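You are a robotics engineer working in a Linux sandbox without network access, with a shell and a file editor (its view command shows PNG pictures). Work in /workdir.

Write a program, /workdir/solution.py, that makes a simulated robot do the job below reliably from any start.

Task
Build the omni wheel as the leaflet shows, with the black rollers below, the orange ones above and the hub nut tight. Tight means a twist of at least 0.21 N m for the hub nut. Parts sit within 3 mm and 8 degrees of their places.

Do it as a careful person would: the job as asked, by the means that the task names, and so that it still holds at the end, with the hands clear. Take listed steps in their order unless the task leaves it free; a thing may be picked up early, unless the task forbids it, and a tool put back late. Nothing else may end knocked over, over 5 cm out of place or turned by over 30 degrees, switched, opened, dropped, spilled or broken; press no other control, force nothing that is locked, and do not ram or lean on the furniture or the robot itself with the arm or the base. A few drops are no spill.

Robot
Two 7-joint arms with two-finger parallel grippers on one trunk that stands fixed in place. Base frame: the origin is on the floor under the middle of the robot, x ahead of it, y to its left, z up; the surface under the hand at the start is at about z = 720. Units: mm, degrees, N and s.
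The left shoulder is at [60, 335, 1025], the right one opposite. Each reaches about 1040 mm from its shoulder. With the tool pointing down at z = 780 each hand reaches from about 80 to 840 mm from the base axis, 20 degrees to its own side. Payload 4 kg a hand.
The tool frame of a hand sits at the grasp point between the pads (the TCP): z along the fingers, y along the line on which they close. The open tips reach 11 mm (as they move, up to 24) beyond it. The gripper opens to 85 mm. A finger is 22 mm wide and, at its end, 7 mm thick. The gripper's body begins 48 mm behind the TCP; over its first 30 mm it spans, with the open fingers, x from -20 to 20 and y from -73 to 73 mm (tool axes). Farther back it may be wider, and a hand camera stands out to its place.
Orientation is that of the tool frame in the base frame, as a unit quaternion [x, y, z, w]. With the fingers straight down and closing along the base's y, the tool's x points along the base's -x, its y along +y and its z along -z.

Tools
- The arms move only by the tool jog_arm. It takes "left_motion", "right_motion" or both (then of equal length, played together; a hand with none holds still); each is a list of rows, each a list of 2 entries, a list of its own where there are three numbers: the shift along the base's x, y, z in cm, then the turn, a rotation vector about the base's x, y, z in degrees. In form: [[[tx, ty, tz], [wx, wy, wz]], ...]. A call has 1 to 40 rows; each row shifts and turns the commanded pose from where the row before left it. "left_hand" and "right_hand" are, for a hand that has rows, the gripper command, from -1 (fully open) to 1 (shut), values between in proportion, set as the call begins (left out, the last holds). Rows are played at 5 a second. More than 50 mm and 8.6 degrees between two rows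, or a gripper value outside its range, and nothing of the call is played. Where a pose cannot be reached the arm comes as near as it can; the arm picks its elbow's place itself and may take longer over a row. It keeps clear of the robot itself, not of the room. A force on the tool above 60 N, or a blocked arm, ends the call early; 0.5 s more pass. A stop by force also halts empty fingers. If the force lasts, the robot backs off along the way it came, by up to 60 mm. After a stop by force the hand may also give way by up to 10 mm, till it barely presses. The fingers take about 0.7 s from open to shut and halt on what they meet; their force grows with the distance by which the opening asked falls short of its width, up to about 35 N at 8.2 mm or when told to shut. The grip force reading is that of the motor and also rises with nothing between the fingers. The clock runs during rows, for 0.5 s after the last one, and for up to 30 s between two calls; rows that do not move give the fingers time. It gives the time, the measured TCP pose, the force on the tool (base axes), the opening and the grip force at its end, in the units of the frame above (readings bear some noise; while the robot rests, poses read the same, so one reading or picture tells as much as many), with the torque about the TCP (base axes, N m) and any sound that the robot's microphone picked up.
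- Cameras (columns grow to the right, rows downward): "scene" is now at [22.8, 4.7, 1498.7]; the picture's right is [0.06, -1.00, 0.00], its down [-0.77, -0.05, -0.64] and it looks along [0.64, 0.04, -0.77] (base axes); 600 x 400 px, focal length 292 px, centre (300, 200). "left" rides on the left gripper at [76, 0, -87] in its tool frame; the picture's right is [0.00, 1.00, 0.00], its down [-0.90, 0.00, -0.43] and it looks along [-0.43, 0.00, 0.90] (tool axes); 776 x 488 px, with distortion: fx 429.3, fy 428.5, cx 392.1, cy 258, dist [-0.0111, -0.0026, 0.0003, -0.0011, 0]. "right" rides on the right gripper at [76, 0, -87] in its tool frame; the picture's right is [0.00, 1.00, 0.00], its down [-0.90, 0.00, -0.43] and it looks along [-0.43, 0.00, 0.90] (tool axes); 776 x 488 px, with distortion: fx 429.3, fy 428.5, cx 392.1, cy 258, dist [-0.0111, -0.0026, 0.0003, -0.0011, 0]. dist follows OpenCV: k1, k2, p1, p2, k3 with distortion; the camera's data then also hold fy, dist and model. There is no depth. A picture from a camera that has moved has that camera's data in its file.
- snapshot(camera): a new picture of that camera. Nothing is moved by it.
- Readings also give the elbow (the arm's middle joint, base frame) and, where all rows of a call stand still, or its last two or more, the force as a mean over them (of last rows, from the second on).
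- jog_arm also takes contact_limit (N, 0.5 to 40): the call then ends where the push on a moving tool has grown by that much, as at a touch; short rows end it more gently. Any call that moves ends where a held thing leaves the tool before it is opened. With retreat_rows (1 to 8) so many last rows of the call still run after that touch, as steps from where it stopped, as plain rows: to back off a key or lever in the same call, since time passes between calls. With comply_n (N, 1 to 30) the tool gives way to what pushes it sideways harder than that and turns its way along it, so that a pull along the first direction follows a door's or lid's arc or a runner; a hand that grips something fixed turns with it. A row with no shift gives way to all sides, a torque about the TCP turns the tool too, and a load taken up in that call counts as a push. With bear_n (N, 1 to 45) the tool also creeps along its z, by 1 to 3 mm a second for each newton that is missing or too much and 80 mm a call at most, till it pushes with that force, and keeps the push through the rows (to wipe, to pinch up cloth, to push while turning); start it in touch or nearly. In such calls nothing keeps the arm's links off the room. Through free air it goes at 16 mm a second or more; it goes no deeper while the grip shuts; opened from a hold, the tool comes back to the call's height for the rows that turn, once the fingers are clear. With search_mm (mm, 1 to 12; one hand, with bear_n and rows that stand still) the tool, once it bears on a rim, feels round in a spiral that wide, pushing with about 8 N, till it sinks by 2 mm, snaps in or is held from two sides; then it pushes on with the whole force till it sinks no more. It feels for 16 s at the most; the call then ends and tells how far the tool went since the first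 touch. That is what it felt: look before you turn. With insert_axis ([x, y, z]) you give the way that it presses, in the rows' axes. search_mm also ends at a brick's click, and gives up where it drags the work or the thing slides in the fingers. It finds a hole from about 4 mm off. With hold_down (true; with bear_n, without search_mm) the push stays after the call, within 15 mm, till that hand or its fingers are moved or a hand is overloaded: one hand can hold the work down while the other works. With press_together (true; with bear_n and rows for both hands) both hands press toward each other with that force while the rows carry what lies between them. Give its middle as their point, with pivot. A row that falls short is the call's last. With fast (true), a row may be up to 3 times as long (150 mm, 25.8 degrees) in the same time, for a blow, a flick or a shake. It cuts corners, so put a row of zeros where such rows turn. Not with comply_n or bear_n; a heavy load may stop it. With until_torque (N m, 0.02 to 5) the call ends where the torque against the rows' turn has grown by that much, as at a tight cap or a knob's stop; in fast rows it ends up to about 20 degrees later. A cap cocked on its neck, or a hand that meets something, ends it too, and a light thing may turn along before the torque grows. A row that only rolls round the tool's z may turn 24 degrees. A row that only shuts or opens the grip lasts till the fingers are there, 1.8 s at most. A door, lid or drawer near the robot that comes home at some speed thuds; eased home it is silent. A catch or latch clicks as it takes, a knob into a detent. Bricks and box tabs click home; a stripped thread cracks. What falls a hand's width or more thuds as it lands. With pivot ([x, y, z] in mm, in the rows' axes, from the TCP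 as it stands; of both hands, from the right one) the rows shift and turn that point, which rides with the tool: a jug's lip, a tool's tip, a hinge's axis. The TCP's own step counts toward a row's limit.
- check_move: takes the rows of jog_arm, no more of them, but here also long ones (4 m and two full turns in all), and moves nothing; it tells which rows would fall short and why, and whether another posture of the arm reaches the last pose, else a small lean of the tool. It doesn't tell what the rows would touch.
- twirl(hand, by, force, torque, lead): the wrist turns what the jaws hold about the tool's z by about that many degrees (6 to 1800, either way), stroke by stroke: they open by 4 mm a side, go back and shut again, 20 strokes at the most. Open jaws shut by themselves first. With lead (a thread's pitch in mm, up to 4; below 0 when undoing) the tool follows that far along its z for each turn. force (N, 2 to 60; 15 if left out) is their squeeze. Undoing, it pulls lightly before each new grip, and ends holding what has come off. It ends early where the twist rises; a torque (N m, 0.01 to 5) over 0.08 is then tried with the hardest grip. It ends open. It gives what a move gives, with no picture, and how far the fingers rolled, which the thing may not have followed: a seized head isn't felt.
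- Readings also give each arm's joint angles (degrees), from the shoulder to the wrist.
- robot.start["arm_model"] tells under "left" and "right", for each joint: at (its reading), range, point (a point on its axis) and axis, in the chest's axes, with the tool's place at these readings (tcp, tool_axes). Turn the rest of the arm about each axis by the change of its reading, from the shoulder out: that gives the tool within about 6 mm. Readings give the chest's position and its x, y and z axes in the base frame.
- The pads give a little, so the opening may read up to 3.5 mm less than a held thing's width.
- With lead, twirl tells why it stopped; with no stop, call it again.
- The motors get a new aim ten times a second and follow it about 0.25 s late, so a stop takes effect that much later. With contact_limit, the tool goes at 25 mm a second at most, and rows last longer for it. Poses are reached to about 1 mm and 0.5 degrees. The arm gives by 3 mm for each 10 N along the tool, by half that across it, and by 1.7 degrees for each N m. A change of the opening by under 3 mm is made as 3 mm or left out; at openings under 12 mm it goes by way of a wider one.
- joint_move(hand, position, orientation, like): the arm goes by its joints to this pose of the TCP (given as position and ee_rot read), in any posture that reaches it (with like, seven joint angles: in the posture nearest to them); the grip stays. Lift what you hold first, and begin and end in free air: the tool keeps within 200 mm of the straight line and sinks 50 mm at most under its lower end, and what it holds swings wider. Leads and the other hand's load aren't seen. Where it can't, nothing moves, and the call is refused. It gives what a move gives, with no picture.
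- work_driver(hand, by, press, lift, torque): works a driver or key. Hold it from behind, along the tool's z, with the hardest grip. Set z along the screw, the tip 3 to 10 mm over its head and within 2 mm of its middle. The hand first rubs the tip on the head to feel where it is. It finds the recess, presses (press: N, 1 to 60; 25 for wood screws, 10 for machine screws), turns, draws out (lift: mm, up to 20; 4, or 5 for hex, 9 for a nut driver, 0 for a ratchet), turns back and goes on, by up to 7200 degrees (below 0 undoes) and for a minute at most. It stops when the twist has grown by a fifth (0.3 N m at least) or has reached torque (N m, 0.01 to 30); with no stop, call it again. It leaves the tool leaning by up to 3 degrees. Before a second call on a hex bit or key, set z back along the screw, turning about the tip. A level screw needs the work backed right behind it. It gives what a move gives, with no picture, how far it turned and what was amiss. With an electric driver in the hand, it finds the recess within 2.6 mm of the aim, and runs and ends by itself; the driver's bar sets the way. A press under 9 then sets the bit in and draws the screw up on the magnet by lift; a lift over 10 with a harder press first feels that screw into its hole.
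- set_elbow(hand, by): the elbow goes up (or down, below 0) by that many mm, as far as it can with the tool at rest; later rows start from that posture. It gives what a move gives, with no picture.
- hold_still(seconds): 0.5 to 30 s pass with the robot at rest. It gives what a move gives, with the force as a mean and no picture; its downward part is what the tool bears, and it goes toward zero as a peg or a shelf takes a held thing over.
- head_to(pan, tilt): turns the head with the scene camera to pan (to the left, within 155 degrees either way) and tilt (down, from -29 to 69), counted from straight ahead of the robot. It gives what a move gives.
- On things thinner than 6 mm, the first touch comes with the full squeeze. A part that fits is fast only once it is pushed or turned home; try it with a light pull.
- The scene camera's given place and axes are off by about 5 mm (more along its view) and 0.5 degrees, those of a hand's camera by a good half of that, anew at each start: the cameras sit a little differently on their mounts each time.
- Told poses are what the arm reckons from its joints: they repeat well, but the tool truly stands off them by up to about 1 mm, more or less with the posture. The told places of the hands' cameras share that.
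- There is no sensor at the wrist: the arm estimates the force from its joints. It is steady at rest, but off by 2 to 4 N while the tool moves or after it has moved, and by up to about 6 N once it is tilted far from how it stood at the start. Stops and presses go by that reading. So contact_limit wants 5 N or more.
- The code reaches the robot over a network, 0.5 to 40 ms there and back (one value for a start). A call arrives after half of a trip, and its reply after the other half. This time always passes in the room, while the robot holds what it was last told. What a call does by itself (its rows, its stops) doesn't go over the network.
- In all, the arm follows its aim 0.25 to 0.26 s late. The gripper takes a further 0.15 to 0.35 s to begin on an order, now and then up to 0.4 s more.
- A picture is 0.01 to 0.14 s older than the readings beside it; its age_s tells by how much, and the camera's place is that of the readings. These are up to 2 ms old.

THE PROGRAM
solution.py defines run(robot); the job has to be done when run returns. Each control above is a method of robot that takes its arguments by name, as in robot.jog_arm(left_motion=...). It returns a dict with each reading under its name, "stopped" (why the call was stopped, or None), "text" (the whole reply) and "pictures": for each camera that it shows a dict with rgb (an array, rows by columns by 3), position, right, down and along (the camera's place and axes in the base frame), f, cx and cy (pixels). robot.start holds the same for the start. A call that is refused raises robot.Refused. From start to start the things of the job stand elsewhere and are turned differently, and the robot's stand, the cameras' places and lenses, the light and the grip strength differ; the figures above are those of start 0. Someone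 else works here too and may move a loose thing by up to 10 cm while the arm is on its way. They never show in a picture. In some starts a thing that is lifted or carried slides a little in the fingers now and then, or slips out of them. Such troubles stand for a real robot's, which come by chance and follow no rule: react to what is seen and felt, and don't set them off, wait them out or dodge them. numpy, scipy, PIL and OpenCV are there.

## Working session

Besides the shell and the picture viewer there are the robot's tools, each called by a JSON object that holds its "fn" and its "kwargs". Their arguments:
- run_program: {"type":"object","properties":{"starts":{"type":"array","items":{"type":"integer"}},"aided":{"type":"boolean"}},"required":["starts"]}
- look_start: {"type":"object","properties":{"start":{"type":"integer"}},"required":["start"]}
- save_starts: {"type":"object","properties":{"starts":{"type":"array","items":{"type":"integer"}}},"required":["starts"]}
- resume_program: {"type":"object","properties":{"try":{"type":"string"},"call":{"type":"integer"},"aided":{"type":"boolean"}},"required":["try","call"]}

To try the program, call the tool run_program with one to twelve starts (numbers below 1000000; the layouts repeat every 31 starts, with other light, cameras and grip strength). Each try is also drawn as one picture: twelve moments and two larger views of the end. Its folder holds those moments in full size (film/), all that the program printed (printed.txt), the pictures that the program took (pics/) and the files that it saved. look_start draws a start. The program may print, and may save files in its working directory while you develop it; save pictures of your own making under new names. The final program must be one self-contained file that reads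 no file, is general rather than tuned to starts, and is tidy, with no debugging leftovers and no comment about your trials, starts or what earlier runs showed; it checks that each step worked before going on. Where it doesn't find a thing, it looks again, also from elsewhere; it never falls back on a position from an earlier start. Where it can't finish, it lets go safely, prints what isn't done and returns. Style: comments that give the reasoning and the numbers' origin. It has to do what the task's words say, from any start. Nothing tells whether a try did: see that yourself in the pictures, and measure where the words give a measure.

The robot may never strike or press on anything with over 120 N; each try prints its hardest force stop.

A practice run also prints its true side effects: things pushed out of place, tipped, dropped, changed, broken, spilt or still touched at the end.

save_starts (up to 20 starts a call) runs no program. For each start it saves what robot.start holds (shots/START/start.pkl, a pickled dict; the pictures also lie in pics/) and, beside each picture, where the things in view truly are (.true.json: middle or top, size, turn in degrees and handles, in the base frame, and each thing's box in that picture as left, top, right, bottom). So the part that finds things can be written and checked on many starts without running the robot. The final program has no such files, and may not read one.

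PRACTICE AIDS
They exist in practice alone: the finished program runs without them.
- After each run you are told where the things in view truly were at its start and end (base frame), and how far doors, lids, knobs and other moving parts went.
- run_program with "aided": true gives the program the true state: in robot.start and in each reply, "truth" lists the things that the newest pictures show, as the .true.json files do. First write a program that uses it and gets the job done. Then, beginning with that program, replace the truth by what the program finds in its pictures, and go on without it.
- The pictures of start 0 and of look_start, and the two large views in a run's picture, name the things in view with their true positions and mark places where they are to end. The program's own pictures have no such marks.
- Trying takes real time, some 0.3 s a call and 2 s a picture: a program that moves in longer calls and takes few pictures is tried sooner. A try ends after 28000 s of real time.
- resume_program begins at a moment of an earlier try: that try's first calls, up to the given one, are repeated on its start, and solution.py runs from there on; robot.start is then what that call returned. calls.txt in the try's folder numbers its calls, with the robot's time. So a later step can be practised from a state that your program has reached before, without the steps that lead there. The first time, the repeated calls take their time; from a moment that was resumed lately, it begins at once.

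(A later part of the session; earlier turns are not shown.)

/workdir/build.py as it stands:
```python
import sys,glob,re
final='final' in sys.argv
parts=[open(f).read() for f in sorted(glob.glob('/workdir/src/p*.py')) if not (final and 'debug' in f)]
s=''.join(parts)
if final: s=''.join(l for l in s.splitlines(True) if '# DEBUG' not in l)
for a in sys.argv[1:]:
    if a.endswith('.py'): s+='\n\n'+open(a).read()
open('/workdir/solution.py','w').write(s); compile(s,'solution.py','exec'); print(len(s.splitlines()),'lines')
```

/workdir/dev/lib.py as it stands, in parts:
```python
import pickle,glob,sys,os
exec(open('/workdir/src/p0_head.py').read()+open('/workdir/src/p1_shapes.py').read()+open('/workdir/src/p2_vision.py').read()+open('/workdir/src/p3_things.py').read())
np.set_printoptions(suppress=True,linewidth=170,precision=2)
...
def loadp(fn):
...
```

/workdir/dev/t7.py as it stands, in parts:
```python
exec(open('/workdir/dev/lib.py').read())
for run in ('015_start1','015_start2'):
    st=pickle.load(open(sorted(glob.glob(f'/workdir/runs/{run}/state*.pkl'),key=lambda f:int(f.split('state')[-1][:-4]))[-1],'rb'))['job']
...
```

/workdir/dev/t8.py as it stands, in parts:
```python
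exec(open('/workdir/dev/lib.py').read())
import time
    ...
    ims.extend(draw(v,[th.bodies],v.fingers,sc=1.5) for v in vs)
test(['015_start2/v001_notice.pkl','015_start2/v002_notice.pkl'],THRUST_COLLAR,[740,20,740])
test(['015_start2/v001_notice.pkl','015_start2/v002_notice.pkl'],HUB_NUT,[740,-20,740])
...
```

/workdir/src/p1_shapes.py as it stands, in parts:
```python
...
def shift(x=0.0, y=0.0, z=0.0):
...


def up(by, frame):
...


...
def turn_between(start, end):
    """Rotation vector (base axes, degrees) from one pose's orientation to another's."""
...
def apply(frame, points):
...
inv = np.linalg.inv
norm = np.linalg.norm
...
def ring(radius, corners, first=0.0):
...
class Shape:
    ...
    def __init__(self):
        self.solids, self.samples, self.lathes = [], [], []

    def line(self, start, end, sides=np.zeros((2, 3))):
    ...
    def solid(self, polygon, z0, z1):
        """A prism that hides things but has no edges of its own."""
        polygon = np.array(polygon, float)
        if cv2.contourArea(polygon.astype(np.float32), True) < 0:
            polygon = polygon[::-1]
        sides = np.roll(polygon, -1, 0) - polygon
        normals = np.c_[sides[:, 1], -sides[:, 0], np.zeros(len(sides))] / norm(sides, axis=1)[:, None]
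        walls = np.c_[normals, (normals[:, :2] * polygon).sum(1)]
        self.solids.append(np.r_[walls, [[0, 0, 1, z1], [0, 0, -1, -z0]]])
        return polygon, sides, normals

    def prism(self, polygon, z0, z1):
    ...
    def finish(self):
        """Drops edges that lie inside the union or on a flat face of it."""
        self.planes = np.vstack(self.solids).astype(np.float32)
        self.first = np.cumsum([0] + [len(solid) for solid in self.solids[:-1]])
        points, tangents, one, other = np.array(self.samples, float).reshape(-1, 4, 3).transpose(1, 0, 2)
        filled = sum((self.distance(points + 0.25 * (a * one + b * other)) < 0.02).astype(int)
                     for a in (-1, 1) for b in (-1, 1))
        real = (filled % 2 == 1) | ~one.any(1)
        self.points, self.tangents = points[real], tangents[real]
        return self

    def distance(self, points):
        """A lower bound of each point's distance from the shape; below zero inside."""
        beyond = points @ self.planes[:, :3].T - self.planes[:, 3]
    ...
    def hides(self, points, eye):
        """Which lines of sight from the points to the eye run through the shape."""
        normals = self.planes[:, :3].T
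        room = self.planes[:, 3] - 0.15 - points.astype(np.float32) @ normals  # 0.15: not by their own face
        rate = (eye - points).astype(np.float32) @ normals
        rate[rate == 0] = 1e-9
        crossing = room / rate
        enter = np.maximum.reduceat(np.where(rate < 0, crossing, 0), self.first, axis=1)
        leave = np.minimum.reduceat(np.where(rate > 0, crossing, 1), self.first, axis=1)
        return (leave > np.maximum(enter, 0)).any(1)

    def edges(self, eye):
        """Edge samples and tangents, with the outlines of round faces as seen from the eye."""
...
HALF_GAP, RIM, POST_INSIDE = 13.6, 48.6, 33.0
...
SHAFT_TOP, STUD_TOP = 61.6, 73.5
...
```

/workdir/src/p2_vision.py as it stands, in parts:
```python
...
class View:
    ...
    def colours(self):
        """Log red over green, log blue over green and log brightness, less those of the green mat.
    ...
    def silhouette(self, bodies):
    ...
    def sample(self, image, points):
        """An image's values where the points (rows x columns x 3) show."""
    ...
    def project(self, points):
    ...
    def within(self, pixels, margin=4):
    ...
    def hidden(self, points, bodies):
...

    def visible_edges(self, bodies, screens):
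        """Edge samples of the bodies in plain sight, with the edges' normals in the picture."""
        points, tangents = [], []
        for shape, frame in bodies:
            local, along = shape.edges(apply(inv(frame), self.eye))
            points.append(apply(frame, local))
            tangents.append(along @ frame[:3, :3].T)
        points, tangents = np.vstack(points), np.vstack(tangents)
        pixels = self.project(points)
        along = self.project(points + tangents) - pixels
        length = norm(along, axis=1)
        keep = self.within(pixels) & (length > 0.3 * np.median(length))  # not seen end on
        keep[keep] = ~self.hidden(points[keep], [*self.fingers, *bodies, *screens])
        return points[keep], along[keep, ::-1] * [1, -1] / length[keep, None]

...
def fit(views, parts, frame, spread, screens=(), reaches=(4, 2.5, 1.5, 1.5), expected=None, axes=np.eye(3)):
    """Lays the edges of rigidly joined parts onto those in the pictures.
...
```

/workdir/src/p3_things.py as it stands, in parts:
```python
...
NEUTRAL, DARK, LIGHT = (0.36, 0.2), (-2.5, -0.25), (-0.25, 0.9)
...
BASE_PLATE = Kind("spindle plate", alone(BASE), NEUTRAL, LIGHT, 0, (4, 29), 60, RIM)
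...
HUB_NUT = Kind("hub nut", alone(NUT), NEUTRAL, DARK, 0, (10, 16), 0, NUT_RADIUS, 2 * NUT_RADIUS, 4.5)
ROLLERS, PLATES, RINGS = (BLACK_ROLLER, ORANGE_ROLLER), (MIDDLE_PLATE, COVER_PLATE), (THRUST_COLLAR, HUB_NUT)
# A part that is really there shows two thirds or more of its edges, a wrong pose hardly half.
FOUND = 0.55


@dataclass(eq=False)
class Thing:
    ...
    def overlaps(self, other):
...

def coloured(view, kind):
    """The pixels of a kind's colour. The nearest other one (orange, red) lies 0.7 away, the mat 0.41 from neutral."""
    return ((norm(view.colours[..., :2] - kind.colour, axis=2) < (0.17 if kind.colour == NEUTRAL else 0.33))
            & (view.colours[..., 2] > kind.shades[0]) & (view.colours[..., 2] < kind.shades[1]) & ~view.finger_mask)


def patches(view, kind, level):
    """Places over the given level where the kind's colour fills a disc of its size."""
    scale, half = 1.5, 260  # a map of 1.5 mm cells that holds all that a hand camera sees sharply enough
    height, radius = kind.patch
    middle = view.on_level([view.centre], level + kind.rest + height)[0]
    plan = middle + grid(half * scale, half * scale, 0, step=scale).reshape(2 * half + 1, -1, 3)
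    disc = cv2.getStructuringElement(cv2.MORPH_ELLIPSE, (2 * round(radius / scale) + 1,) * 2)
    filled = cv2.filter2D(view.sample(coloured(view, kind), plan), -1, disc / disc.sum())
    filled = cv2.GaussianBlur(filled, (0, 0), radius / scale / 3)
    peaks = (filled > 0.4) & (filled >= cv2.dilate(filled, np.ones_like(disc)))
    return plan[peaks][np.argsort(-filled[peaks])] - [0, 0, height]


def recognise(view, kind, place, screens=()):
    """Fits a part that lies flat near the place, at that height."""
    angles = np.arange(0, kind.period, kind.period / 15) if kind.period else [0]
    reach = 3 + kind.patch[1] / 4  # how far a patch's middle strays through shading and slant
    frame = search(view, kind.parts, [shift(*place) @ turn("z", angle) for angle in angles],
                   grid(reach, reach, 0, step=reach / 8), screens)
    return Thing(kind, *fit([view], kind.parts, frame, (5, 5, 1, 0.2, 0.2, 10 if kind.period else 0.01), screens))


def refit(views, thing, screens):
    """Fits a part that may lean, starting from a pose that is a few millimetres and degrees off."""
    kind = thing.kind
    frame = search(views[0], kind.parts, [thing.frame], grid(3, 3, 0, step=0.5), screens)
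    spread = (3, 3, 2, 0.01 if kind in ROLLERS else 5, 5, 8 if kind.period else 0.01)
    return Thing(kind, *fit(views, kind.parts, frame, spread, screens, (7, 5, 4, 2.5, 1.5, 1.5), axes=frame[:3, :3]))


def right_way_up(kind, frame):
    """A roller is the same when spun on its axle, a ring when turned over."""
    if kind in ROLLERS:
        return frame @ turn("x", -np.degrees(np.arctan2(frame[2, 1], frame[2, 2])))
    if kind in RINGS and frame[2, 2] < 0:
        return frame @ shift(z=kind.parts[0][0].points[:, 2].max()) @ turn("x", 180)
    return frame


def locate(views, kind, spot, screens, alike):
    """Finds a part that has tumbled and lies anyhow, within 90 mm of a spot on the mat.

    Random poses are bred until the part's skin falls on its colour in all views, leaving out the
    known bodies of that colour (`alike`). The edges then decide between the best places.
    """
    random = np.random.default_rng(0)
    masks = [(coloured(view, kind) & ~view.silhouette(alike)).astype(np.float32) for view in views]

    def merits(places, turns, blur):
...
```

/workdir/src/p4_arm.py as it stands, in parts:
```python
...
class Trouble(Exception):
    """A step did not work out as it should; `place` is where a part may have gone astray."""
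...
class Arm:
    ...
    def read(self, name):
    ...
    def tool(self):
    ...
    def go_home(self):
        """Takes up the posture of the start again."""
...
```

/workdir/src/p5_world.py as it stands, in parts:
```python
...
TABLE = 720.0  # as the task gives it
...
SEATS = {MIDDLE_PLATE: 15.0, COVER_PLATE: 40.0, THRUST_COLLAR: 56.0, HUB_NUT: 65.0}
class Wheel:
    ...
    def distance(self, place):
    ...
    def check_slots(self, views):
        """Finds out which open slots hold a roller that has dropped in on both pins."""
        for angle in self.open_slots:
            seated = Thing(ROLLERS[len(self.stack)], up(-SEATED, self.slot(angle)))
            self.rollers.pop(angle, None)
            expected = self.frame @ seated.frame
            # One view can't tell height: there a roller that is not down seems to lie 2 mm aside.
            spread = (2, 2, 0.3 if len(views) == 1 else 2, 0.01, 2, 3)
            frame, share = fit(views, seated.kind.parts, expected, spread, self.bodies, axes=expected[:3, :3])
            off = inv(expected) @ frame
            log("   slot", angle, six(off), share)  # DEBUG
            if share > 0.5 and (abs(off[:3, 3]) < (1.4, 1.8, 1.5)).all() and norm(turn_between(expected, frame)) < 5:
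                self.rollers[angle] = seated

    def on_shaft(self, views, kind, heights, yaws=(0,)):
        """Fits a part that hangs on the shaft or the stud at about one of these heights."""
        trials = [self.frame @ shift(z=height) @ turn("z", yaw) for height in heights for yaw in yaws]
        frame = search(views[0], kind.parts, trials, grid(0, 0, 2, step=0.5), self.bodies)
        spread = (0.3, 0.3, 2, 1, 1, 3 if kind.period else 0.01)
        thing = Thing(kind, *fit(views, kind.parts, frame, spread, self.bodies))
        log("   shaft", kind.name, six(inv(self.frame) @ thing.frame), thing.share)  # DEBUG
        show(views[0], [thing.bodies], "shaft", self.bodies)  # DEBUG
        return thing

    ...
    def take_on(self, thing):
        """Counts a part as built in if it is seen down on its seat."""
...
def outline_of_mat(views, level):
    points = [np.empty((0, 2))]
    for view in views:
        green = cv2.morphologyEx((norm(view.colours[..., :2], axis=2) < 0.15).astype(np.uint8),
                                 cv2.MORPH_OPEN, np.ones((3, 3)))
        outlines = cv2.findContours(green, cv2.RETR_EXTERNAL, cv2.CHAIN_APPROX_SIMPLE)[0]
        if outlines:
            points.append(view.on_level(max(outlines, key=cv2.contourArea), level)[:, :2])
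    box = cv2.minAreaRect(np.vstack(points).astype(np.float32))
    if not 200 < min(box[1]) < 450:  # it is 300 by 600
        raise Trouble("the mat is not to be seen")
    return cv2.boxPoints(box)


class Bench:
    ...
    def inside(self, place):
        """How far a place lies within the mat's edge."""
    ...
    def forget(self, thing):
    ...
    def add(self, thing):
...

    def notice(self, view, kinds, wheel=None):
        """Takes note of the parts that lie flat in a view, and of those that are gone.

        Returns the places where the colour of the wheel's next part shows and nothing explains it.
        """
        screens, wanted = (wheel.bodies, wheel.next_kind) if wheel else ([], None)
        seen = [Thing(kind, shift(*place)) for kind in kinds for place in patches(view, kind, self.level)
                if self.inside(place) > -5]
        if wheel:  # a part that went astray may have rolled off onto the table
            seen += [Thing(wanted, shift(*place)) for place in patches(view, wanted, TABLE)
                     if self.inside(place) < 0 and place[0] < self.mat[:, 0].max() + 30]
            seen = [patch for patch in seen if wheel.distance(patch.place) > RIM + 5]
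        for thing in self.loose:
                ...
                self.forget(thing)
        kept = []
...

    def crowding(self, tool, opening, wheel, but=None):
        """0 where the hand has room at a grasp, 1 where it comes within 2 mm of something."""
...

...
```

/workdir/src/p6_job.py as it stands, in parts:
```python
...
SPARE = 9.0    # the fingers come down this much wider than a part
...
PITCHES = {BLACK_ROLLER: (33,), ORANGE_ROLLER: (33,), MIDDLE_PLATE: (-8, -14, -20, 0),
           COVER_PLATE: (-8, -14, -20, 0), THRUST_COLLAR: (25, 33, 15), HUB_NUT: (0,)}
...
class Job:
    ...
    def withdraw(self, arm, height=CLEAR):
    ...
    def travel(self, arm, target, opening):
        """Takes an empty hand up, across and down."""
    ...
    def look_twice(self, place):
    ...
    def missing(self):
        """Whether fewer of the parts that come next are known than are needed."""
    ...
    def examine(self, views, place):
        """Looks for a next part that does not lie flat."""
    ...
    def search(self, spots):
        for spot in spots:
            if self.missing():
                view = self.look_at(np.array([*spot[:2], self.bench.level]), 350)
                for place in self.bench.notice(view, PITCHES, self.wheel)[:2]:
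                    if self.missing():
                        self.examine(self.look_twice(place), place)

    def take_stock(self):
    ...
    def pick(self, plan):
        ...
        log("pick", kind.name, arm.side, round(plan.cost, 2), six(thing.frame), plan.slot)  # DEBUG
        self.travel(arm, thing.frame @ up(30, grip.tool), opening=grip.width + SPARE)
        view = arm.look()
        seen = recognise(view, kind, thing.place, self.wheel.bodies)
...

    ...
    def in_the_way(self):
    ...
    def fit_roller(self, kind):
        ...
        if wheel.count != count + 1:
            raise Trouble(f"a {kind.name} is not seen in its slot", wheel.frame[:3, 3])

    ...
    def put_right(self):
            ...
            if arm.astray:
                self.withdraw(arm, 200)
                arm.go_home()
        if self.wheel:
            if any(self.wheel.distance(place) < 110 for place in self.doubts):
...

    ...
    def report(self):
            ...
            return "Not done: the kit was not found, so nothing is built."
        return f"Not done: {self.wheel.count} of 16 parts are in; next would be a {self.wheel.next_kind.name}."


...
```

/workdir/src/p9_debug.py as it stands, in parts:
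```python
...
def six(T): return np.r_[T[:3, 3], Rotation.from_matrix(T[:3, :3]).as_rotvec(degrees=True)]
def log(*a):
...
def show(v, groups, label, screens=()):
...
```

```bash
cd /workdir && python3 - <<'E'
p='src/p1_shapes.py'; s=open(p).read()
s=s.replace('''        self.points, self.tangents = points[real], tangents[real]
''','''        self.points, self.tangents = points[real], tangents[real]
        corners = np.vstack(self.corners)
        self.middle = (corners.min(0) + corners.max(0)) / 2
        self.radius = norm(corners - self.middle, axis=1).max()
''')
s=s.replace("        self.solids, self.samples, self.lathes = [], [], []\n","        self.solids, self.corners, self.samples, self.lathes = [], [], [], []\n")
s=s.replace('''        return polygon, sides, normals
''','''        self.corners += [(*corner, z) for corner in polygon for z in (z0, z1)]
        return polygon, sides, normals
''')
s=s.replace('''        normals = self.planes[:, :3].T
        room = self.planes[:, 3] - 0.15 - points.astype(np.float32) @ normals  # 0.15: not by their own face
        rate = (eye - points).astype(np.float32) @ normals
''','''        sight, normals = eye - points, self.planes[:, :3].T
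        near = norm(np.cross(sight, eye - self.middle), axis=1) < self.radius * norm(sight, axis=1)
        room = self.planes[:, 3] - 0.15 - points[near].astype(np.float32) @ normals  # 0.15: not by their own face
        rate = sight[near].astype(np.float32) @ normals
''').replace('''        return (leave > np.maximum(enter, 0)).any(1)
''','''        near[near] = (leave > np.maximum(enter, 0)).any(1)
        return near
''')
open(p,'w').write(s)
p='src/p3_things.py'; s=open(p).read()
s=s.replace('''def patches(view, kind, level):
    """Places over the given level where the kind's colour fills a disc of its size."""''','''def patches(view, kind, level, covered):
    """Places over the given level where the kind's colour fills a disc of its size, outside the covered pixels."""''')
s=s.replace("view.sample(coloured(view, kind), plan)","view.sample(coloured(view, kind) & ~covered, plan)")
s=s.replace('''def recognise(view''','''def fit_part(views, kind, frame, spread, screens, **options):
    """Fits a part by its edges. In clutter there are edges everywhere, so its colour has to be there too."""
    frame, share = fit(views, kind.parts, frame, spread, screens, **options)
    skin = apply(frame, kind.skin)
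    shown = np.concatenate([view.sample(coloured(view, kind), skin[None])[0][view.shows(skin, screens)]
                            for view in views])
    filled = shown.sum() / max(len(shown), 30)
    FILLS.append(filled)  # DEBUG
    return Thing(kind, frame, share * min(filled / 0.75, 1))  # gloss and shadow spoil up to a quarter


def recognise(view''')
s=s.replace("return Thing(kind, *fit([view], kind.parts, frame, (5, 5, 1, 0.2, 0.2, 10 if kind.period else 0.01), screens))","return fit_part([view], kind, frame, (5, 5, 1, 0.2, 0.2, 10 if kind.period else 0.01), screens)")
s=s.replace("return Thing(kind, *fit(views, kind.parts, frame, spread, screens, (7, 5, 4, 2.5, 1.5, 1.5), axes=frame[:3, :3]))","return fit_part(views, kind, frame, spread, screens, reaches=(7, 5, 4, 2.5, 1.5, 1.5), axes=frame[:3, :3])")
s=s.replace("FOUND = 0.55\n","FOUND = 0.55\nFILLS = []  # DEBUG\n")
open(p,'w').write(s)
p='src/p2_vision.py'; s=open(p).read()
s=s.replace('''    def visible_edges(self''','''    def shows(self, points, screens):
        result = self.within(self.project(points))
        result[result] = ~self.hidden(points[result], [*self.fingers, *screens])
        return result

    def visible_edges(self''')
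s=s.replace('''        keep = self.within(pixels) & (length > 0.3 * np.median(length))  # not seen end on
        keep[keep] = ~self.hidden(points[keep], [*self.fingers, *bodies, *screens])
''','''        keep = self.shows(points, [*bodies, *screens]) & (length > 0.3 * np.median(length))  # not seen end on
''')
open(p,'w').write(s)
E
cat > dev/t9.py <<'E'
exec(open('/workdir/dev/lib.py').read())
import collections,time
def fill(view,kind,frame,screens):
    p=apply(frame,kind.skin); p=p[view.shows(p,screens)]
    return (view.sample(coloured(view,kind),p[None]).mean() if len(p) else 0),len(p)
for run in ('014_start0','014_start2','014_start4','014_start6','015_start1','015_start2'):
  out=[]
  for f in sorted(glob.glob(f'/workdir/runs/{run}/v*.pkl')):
    if 'notice' in f or 'hover' in f: continue
    v,g=loadp(f)
    r=[]
    for kind in (*PLATES,*RINGS):
        th=fit_part([v],kind,g[0][0],(.3,.3,.3,.3,.3,.3),[]); r.append((th.share,kind.name[:3],FILLS[-1]))
    out.append(f[-13:-4].split('_')[-1]+' %.2f %s %.2f'%max(r))
  print(run,' | '.join(out))
# overview fills
import json
res=collections.defaultdict(list)
for f in sorted(glob.glob('/workdir/runs/01[457]*/v00[126]_notice*.pkl')):
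    v,g=loadp(f); t=time.time()
    for kind in (*ROLLERS,*PLATES,*RINGS,BASE_PLATE):
        for place in patches(v,kind,740,np.zeros(v.rgb.shape[:2],bool)):
            th=recognise(v,kind,place)
            if th.share>.3: res[kind.name].append((round(th.share,2),round(float(FILLS[-1]),2)))
    print(round(time.time()-t,1),end=' ')
for k,x in res.items(): print(k,len(x),sorted([(float(a),b) for a,b in x])[:16],'minfill of good',min(b for a,b in x if a>.6))
E
python3 dev/t9.py
```

```text
014_start0 pick 0.83 cov 0.89 | closed 0.82 cov 0.79 | away 0.79 cov 0.70 | back 0.81 cov 0.79 | pick 0.86 cov 0.92 | closed 0.85 cov 0.79 | away 0.77 cov 0.67 | back 0.87 cov 0.80 | pick 0.84 cov 0.94 | closed 0.81 cov 0.77 | away 0.44 cov 0.68 | back 0.82 cov 0.78 | pick 0.80 mid 0.89 | closed 0.79 mid 0.81 | away 0.77 mid 0.85 | back 0.79 mid 0.83 | pick 0.88 thr 0.73 | closed 0.71 thr 0.60 | away 0.42 thr 0.41 | back 0.68 thr 0.55 | pick 0.01 cov 0.11 | pick 0.00 cov 0.02 | closed 0.00 thr 0.00 | away 0.00 thr 0.00 | back 0.00 thr 0.00 | pick 0.82 cov 0.92 | closed 0.80 cov 0.79 | away 0.41 cov 0.64 | back 0.81 cov 0.79
014_start2 pick 0.81 cov 0.93 | closed 0.80 cov 0.80 | away 0.76 cov 0.71 | back 0.78 cov 0.80 | pick 0.83 cov 0.93 | closed 0.83 cov 0.79 | away 0.74 cov 0.64 | back 0.82 cov 0.80 | pick 0.79 cov 0.90 | closed 0.78 cov 0.79 | away 0.75 cov 0.71 | back 0.82 cov 0.79 | pick 0.75 mid 0.91 | closed 0.74 mid 0.83 | away 0.73 mid 0.86 | back 0.73 mid 0.82 | pick 0.83 thr 0.75 | closed 0.67 thr 0.59 | away 0.42 thr 0.42 | back 0.68 thr 0.56 | pick 0.81 cov 0.90 | closed 0.78 cov 0.80 | away 0.77 cov 0.73 | back 0.80 cov 0.80 | pick 0.00 thr 0.00 | pick 0.80 cov 0.88 | closed 0.79 cov 0.79 | away 0.79 cov 0.72 | back 0.80 cov 0.80
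014_start4 pick 0.85 cov 0.95 | closed 0.84 cov 0.87 | away 0.80 cov 0.72 | back 0.86 cov 0.86 | pick 0.85 cov 0.94 | closed 0.86 cov 0.85 | pick 0.84 cov 0.96 | closed 0.84 cov 0.86 | away 0.82 cov 0.73 | back 0.87 cov 0.85 | pick 0.74 mid 0.91 | closed 0.76 mid 0.82 | away 0.74 mid 0.86 | back 0.74 mid 0.83 | pick 0.86 thr 0.81 | closed 0.88 thr 0.74 | away 0.79 thr 0.66 | back 0.77 thr 0.65 | pick 0.85 cov 0.97 | closed 0.85 cov 0.86 | pick 0.00 cov 0.03 | closed 0.00 cov 0.00 | away 0.00 thr 0.00 | back 0.00 cov 0.00 | pick 0.86 cov 0.96 | closed 0.86 cov 0.87 | away 0.83 cov 0.75 | back 0.87 cov 0.84
014_start6 pick 0.84 cov 0.91 | closed 0.82 cov 0.80 | away 0.80 cov 0.71 | pick 0.85 cov 0.94 | closed 0.86 cov 0.85 | away 0.75 cov 0.64 | back 0.87 cov 0.86 | pick 0.83 cov 0.94 | closed 0.83 cov 0.87 | away 0.84 cov 0.72 | back 0.81 cov 0.86 | pick 0.85 mid 0.89 | closed 0.81 mid 0.79 | away 0.83 mid 0.82 | back 0.81 mid 0.79 | pick 0.92 thr 0.82 | closed 0.75 thr 0.62 | away 0.56 thr 0.45 | back 0.70 thr 0.64 | pick 0.85 cov 0.94 | closed 0.80 cov 0.86 | away 0.83 cov 0.74 | back 0.81 cov 0.87 | pick 0.00 cov 0.01 | closed 0.00 thr 0.00 | away 0.00 thr 0.00 | back 0.00 thr 0.00 | pick 0.84 cov 0.95 | closed 0.48 cov 0.80 | away 0.46 cov 0.69 | back 0.48 cov 0.80
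015_start1 pick 0.84 mid 0.90 | seated 0.82 mid 0.84 | pick 0.80 cov 0.94 | seated 0.84 cov 0.98 | pick 0.84 thr 0.83 | seated 0.91 thr 0.77 | pick 0.71 hub 0.74 | nut 0.40 hub 0.40 | nut 0.41 hub 0.38 | nut 0.44 hub 0.41 | nut 0.70 hub 0.61 | nut 0.79 hub 0.69
015_start2 pick 0.01 mid 0.12 | pick 0.73 mid 0.91 | seated 0.74 mid 0.85 | pick 0.86 cov 0.91 | seated 0.80 cov 0.96 | pick 0.83 thr 0.79 | seated 0.85 thr 0.71 | pick 0.87 hub 0.96 | pick 0.75 hub 0.75 | nut 0.78 hub 1.00 | nut 0.77 hub 0.99 | nut 0.83 hub 1.00 | nut 0.80 hub 0.95 | nut 0.82 hub 0.81
3.9 3.5 3.7 3.1 3.9 3.2 3.2 3.2 2.7 4.2 3.8 3.7 3.1 4.3 3.4 3.9 3.4 black roller 93 [(0.3100000023841858, 0.48), (0.3100000023841858, 0.5), (0.3199999928474426, 0.47), (0.3199999928474426, 0.51), (0.3199999928474426, 0.52), (0.3199999928474426, 0.52), (0.33000001311302185, 0.48), (0.33000001311302185, 0.5), (0.3400000035762787, 0.49), (0.3499999940395355, 0.53), (0.3499999940395355, 0.54), (0.3499999940395355, 0.9), (0.36000001430511475, 0.53), (0.36000001430511475, 0.55), (0.3700000047683716, 0.5), (0.3700000047683716, 0.54)] minfill of good 0.67
middle plate 8 [(0.8299999833106995, 0.98), (0.8299999833106995, 0.98), (0.8500000238418579, 0.97), (0.8600000143051147, 0.98), (0.8700000047683716, 0.99), (0.8799999952316284, 0.98), (0.8799999952316284, 0.98), (0.8999999761581421, 0.98)] minfill of good 0.97
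cover plate 29 [(0.33000001311302185, 0.94), (0.3499999940395355, 0.94), (0.4399999976158142, 0.66), (0.47999998927116394, 0.79), (0.49000000953674316, 0.92), (0.5299999713897705, 0.9), (0.5400000214576721, 0.85), (0.5400000214576721, 0.86), (0.5400000214576721, 0.94), (0.5400000214576721, 0.94), (0.5600000023841858, 0.89), (0.5600000023841858, 0.9), (0.5699999928474426, 0.89), (0.5799999833106995, 0.88), (0.5799999833106995, 0.88), (0.6299999952316284, 0.82)] minfill of good 0.82
thrust collar 9 [(0.8500000238418579, 0.64), (0.9300000071525574, 0.72), (0.9399999976158142, 0.73), (0.9399999976158142, 0.73), (0.949999988079071, 0.73), (0.9599999785423279, 0.73), (0.9800000190734863, 0.75), (0.9800000190734863, 0.76), (1.0, 0.75)] minfill of good 0.64
hub nut 36 [(0.30000001192092896, 0.39), (0.30000001192092896, 0.42), (0.3100000023841858, 0.4), (0.3100000023841858, 0.41), (0.3100000023841858, 0.41), (0.3100000023841858, 0.44), (0.3100000023841858, 0.45), (0.3199999928474426, 0.46), (0.3199999928474426, 0.47), (0.33000001311302185, 0.43), (0.33000001311302185, 0.45), (0.33000001311302185, 0.47), (0.33000001311302185, 0.48), (0.3400000035762787, 0.42), (0.3400000035762787, 0.48), (0.3400000035762787, 0.49)] minfill of good 0.76
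spindle plate 30 [(0.3100000023841858, 0.9), (0.33000001311302185, 0.94), (0.3799999952316284, 0.75), (0.4699999988079071, 0.8), (0.4699999988079071, 0.87), (0.4699999988079071, 0.87), (0.47999998927116394, 0.86), (0.5, 0.88), (0.5099999904632568, 0.86), (0.5099999904632568, 0.87), (0.550000011920929, 0.87), (0.5899999737739563, 0.88), (0.6000000238418579, 0.89), (0.7599999904632568, 0.71), (0.8100000023841858, 0.92), (0.8100000023841858, 0.92)] minfill of good 0.71
orange roller 63 [(0.3100000023841858, 0.39), (0.3100000023841858, 0.39), (0.33000001311302185, 0.42), (0.33000001311302185, 0.42), (0.3400000035762787, 0.43), (0.36000001430511475, 0.41), (0.38999998569488525, 0.42), (0.4099999964237213, 0.51), (0.44999998807907104, 0.6), (0.7699999809265137, 0.96), (0.7900000214576721, 0.64), (0.8500000238418579, 0.94), (0.8600000143051147, 0.94), (0.8600000143051147, 0.95), (0.8700000047683716, 0.94), (0.8700000047683716, 0.94)] minfill of good 0.64
```

```bash
cd /workdir && python3 - <<'E'
p='src/p3_things.py'; s=open(p).read()
a=s.index("def coloured("); b=s.index("def patches(")
s=s[:a]+'''def coloured(view, kind, slack=0.0):
    """The pixels of a kind's colour. The nearest other one (orange, red) lies 0.7 away, the mat 0.41 from neutral."""
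    tint, shade = norm(view.colours[..., :2] - kind.colour, axis=2), view.colours[..., 2]
    return ((tint < (0.17 if kind.colour == NEUTRAL else 0.33)) & ~view.finger_mask
            & (shade > kind.shades[0] - slack) & (shade < kind.shades[1] + slack))


'''+s[b:]
a=s.index("    shown = np.concatenate("); b=s.index("def recognise(")
s=s[:a]+'''    # Close to the hand, its shadow falls unevenly on a part and on the mat, hence the slack.
    shown = np.concatenate([view.sample(coloured(view, kind, slack=0.45), skin[None])[0][view.shows(skin, screens)]
                            for view in views])
    filled = shown.sum() / max(len(shown), 30)
    FILLS.append(filled)  # DEBUG
    return Thing(kind, frame, share * min(filled / (0.8 if kind in ROLLERS else 0.6), 1))  # the others have holes


'''+s[b:]
open(p,'w').write(s)

p='src/p5_world.py'; s=open(p).read()
s=s.replace('''            frame, share = fit(views, seated.kind.parts, expected, spread, self.bodies, axes=expected[:3, :3])
            off = inv(expected) @ frame
            log("   slot", angle, six(off), share)  # DEBUG
            if share > 0.5 and (abs(off[:3, 3]) < (1.4, 1.8, 1.5)).all() and norm(turn_between(expected, frame)) < 5:
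''','''            seen = fit_part(views, seated.kind, expected, spread, self.bodies, axes=expected[:3, :3])
            off = inv(expected) @ seen.frame
            if seen.share > 0.2: log("   slot", angle, six(off), seen.share, FILLS[-1])  # DEBUG
            if seen.share > 0.5 and (abs(off[:3, 3]) < (1.4, 1.8, 1.5)).all() and norm(turn_between(expected, seen.frame)) < 5:
''')
s=s.replace("thing = Thing(kind, *fit(views, kind.parts, frame, spread, self.bodies))","thing = fit_part(views, kind, frame, spread, self.bodies)")
s=s.replace('six(inv(self.frame) @ thing.frame), thing.share)','six(inv(self.frame) @ thing.frame), thing.share, FILLS[-1])')
a=s.index("    def notice("); b=s.index("    def crowding(")
s=s[:a]+'''    def patches(self, view, kinds, wheel):
        """Where a view has the colour of a part that would lie flat on the mat."""
        covered = view.silhouette(wheel.bodies if wheel else [])
        found = [(kind, place) for kind in kinds for place in patches(view, kind, self.level, covered)
                 if self.inside(place) > -5]
        if wheel:  # a part that went astray may have rolled off onto the table
            found += [(wheel.next_kind, place) for place in patches(view, wheel.next_kind, TABLE, covered)
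                      if self.inside(place) < 0 and place[0] < self.mat[:, 0].max() + 30]
        return [Thing(kind, shift(*place)) for kind, place in found if not wheel or wheel.distance(place) > RIM]

    def notice(self, views, kinds, wheel=None):
        """Takes note of the parts that lie flat in the views, and of those that are gone.

        Returns the patches of colour that nothing explains.
        """
        screens, hints, found, kept = wheel.bodies if wheel else [], [], [], []
        for view in views:
            seen = self.patches(view, kinds, wheel)
            for thing in self.loose:
                in_sight = view.shows(thing.place + np.c_[ring(thing.kind.radius, 8), np.zeros(8)], screens).all()
                if in_sight and not any(patch.kind is thing.kind and patch.overlaps(thing) for patch in seen):
                    self.forget(thing)
            hints += seen
            found += [recognise(view, patch.kind, patch.place, screens) for patch in seen]
        for thing in sorted(found, key=lambda thing: -thing.share):
            if thing.share > FOUND + 0.05 and not any(map(thing.overlaps, kept)):
                kept.append(thing)
                self.add(thing)
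        for view in views: show(view, [thing.bodies for thing in kept], "notice")  # DEBUG
        return [patch for patch in hints if not any(map(patch.overlaps, self.loose))]

'''+s[b:]
open(p,'w').write(s)

p='src/p6_job.py'; s=open(p).read()
s=s.replace('''        for view in views:
            self.bench.notice(view, (*PITCHES, BASE_PLATE))
''','''        self.bench.notice(views, (*PITCHES, BASE_PLATE))
''')
s=s.replace('''                for place in self.bench.notice(view, PITCHES, self.wheel)[:2]:
                    if self.missing():
                        self.examine(self.look_twice(place), place)
''','''                hints = self.bench.notice([view], PITCHES, self.wheel)
                for place in [hint.place for hint in hints if hint.kind is self.wheel.next_kind][:2]:
                    if self.missing():
                        self.examine(self.look_twice(place), place)
''')
a=s.index("        for view in views:\n            self.bench.notice(view, PITCHES, wheel)"); b=s.index("        if self.missing():\n            self.examine(views, wheel.frame")
s=s[:a]+'''        if kind in ROLLERS:
            wheel.check_slots(views)
        self.bench.notice(views, PITCHES, wheel)
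        for thing in self.in_the_way():  # one view may mistake something on the wheel for a part behind it
            self.bench.forget(thing)
            if (seen := refit(views, thing, wheel.bodies)).share > FOUND:
                self.bench.add(seen)
        if kind not in ROLLERS and self.missing():
            thing = wheel.on_shaft(views, kind, np.arange(SEATS[kind], STUD_TOP + 2, 4), range(0, kind.period or 1, 10))
            if kind is not HUB_NUT and wheel.take_on(thing):
                return
            if thing.share > FOUND:
                self.bench.add(thing)
        elif kind not in ROLLERS and not self.in_the_way():
            wheel.check_slots(views)
'''+s[b:]
s=s.replace('''        self.travel(arm, thing.frame @ up(30, grip.tool), opening=grip.width + SPARE)
''','''        if self.bench.crowding(thing.frame @ grip.tool, grip.width + SPARE / 2, self.wheel, thing) > 4:
            raise Trouble(f"the fingers have no room at the {kind.name}", thing.place)
        self.travel(arm, thing.frame @ up(30, grip.tool), opening=grip.width + SPARE)
''')
s=s.replace('''                self.withdraw(arm, 200)
                arm.go_home()
''','''                with suppress(Trouble):  # after a failed move the first one need not end exactly
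                    self.withdraw(arm, 200)
                if arm.tool[2, 3] > self.bench.level + 200:
                    arm.go_home()
''')
s=s.replace('raise Trouble(f"a {kind.name} is not seen in its slot"','raise Trouble(f"the {kind.name}s are not all seen in their slots"')
s=s.replace('next would be a {','next would be the {')
open(p,'w').write(s)
E
python3 build.py; python3 dev/t9.py 2>&1 | grep "015\|minfill" | sed 's/\[(.*)\]//' | cut -c1-400
```

```text
1805 lines
015_start1 pick 0.84 mid 0.92 | seated 0.82 mid 0.84 | pick 0.80 cov 0.95 | seated 0.84 cov 0.99 | pick 0.84 thr 0.83 | seated 0.91 thr 0.77 | pick 0.72 hub 0.74 | nut 0.74 hub 0.99 | nut 0.81 hub 0.99 | nut 0.81 hub 1.00 | nut 0.85 hub 0.99 | nut 0.85 hub 0.99
015_start2 pick 0.01 mid 0.13 | pick 0.73 mid 0.93 | seated 0.74 mid 0.85 | pick 0.86 cov 0.92 | seated 0.80 cov 0.98 | pick 0.83 thr 0.79 | seated 0.91 thr 0.71 | pick 0.87 hub 0.97 | pick 0.76 hub 0.81 | nut 0.78 hub 1.00 | nut 0.77 hub 0.99 | nut 0.83 hub 1.00 | nut 0.80 hub 1.00 | nut 0.82 hub 1.00
3.6 3.2 3.6 3.1 3.8 3.3 3.2 2.7 2.2 3.8 4.0 3.5 3.0 4.4 3.3 3.7 3.2 black roller 94  minfill of good 0.72
middle plate 8  minfill of good 0.97
cover plate 33  minfill of good 0.86
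thrust collar 9  minfill of good 0.64
hub nut 63  minfill of good 0.5
spindle plate 34  minfill of good 0.84
orange roller 61  minfill of good 0.64
```

{"fn": "run_program", "kwargs": {"starts": [1,4]}}

```text
start 1: the program ran to its end; ended at 798 s after 311 calls; force stops 0; side effects: none; picture: runs/018_start1/film.png
truly, at the start (base frame, mm): black roller middle [515.0, 115.0, 750.0], turned -90.0 degrees; black roller middle [515.0, 175.0, 750.0], turned -90.0 degrees; black roller middle [515.0, 235.0, 750.0], turned -90.0 degrees; black roller middle [587.0, 115.0, 750.0], turned -90.0 degrees; black roller middle [587.0, 175.0, 750.0], turned -90.0 degrees; black roller middle [587.0, 235.0, 750.0], turned -90.0 degrees; orange roller middle [515.0, -135.0, 750.0], turned -90.0 degrees; orange roller middle [515.0, -195.0, 750.0], turned -90.0 degrees; orange roller middle [515.0, -255.0, 750.0], turned -90.0 degrees; orange roller middle [587.0, -135.0, 750.0], turned -90.0 degrees; orange roller middle [587.0, -195.0, 750.0], turned -90.0 degrees; orange roller middle [587.0, -255.0, 750.0], turned -90.0 degrees; middle plate middle [697.0, 170.0, 752.0], turned -90.0 degrees; cover plate middle [697.0, -190.0, 748.0], turned -90.0 degrees; thrust collar middle [712.0, 38.0, 744.0], turned -90.0 degrees; hub nut middle [712.0, -58.0, 747.0], turned -90.0 degrees
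truly, at the end (base frame, mm): black roller middle [557.0, 10.0, 751.0], turned 150.0 degrees; black roller middle [557.0, -30.0, 751.0], turned 30.0 degrees; black roller middle [592.0, -50.0, 751.0], turned -89.0 degrees; orange roller middle [631.0, -9.0, 776.0], turned 1.0 degrees; orange roller middle [551.0, -10.0, 776.0], turned -179.0 degrees; orange roller middle [571.0, 25.0, 776.0], turned -59.0 degrees; orange roller middle [572.0, -44.0, 776.0], turned -119.0 degrees; orange roller middle [611.0, 25.0, 776.0], turned -119.0 degrees; orange roller middle [612.0, -44.0, 776.0], turned -59.0 degrees; middle plate middle [592.0, -10.0, 767.0], turned -89.0 degrees; cover plate middle [592.0, -10.0, 788.0], turned -90.0 degrees; thrust collar middle [592.0, -10.0, 800.0], turned -90.0 degrees; hub nut middle [592.0, -10.0, 812.0], turned -115.0 degrees
Trying again: the left arm does not reach [ 510. -136.  799.] (too far).
The wheel is built and its hub nut is tight.

start 4: the program ran to its end; ended at 803 s after 308 calls; force stops 0; side effects: none; picture: runs/018_start4/film.png
truly, at the start (base frame, mm): black roller middle [565.0, 215.0, 750.0], turned -90.0 degrees; black roller middle [565.0, 275.0, 750.0], turned -90.0 degrees; black roller middle [565.0, 335.0, 750.0], turned -90.0 degrees; black roller middle [637.0, 215.0, 750.0], turned -90.0 degrees; black roller middle [637.0, 275.0, 750.0], turned -90.0 degrees; black roller middle [637.0, 335.0, 750.0], turned -90.0 degrees; orange roller middle [565.0, -35.0, 750.0], turned -90.0 degrees; orange roller middle [565.0, -95.0, 750.0], turned -90.0 degrees; orange roller middle [565.0, -155.0, 750.0], turned -90.0 degrees; orange roller middle [637.0, -35.0, 750.0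], turned -90.0 degrees; orange roller middle [637.0, -95.0, 750.0], turned -90.0 degrees; orange roller middle [637.0, -155.0, 750.0], turned -90.0 degrees; middle plate middle [747.0, 270.0, 752.0], turned -90.0 degrees; cover plate middle [747.0, -90.0, 748.0], turned -90.0 degrees; thrust collar middle [762.0, 138.0, 744.0], turned -90.0 degrees; hub nut middle [762.0, 42.0, 747.0], turned -90.0 degrees
truly, at the end (base frame, mm): black roller middle [607.0, 70.0, 751.0], turned 30.0 degrees; black roller middle [642.0, 50.0, 751.0], turned -90.0 degrees; orange roller middle [622.0, 56.0, 776.0], turned -120.0 degrees; orange roller middle [602.0, 91.0, 776.0], turned 180.0 degrees; orange roller middle [622.0, 125.0, 776.0], turned -60.0 degrees; orange roller middle [662.0, 125.0, 776.0], turned -120.0 degrees; orange roller middle [682.0, 90.0, 776.0], turned 180.0 degrees; orange roller middle [662.0, 56.0, 776.0], turned -60.0 degrees; middle plate middle [642.0, 90.0, 767.0], turned -90.0 degrees; cover plate middle [642.0, 90.0, 788.0], turned -90.0 degrees; thrust collar middle [642.0, 90.0, 800.0], turned -90.0 degrees; hub nut middle [642.0, 90.0, 812.0], turned -53.0 degrees
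Trying again: the black roller is no longer where it was.
The wheel is built and its hub nut is tight.
```

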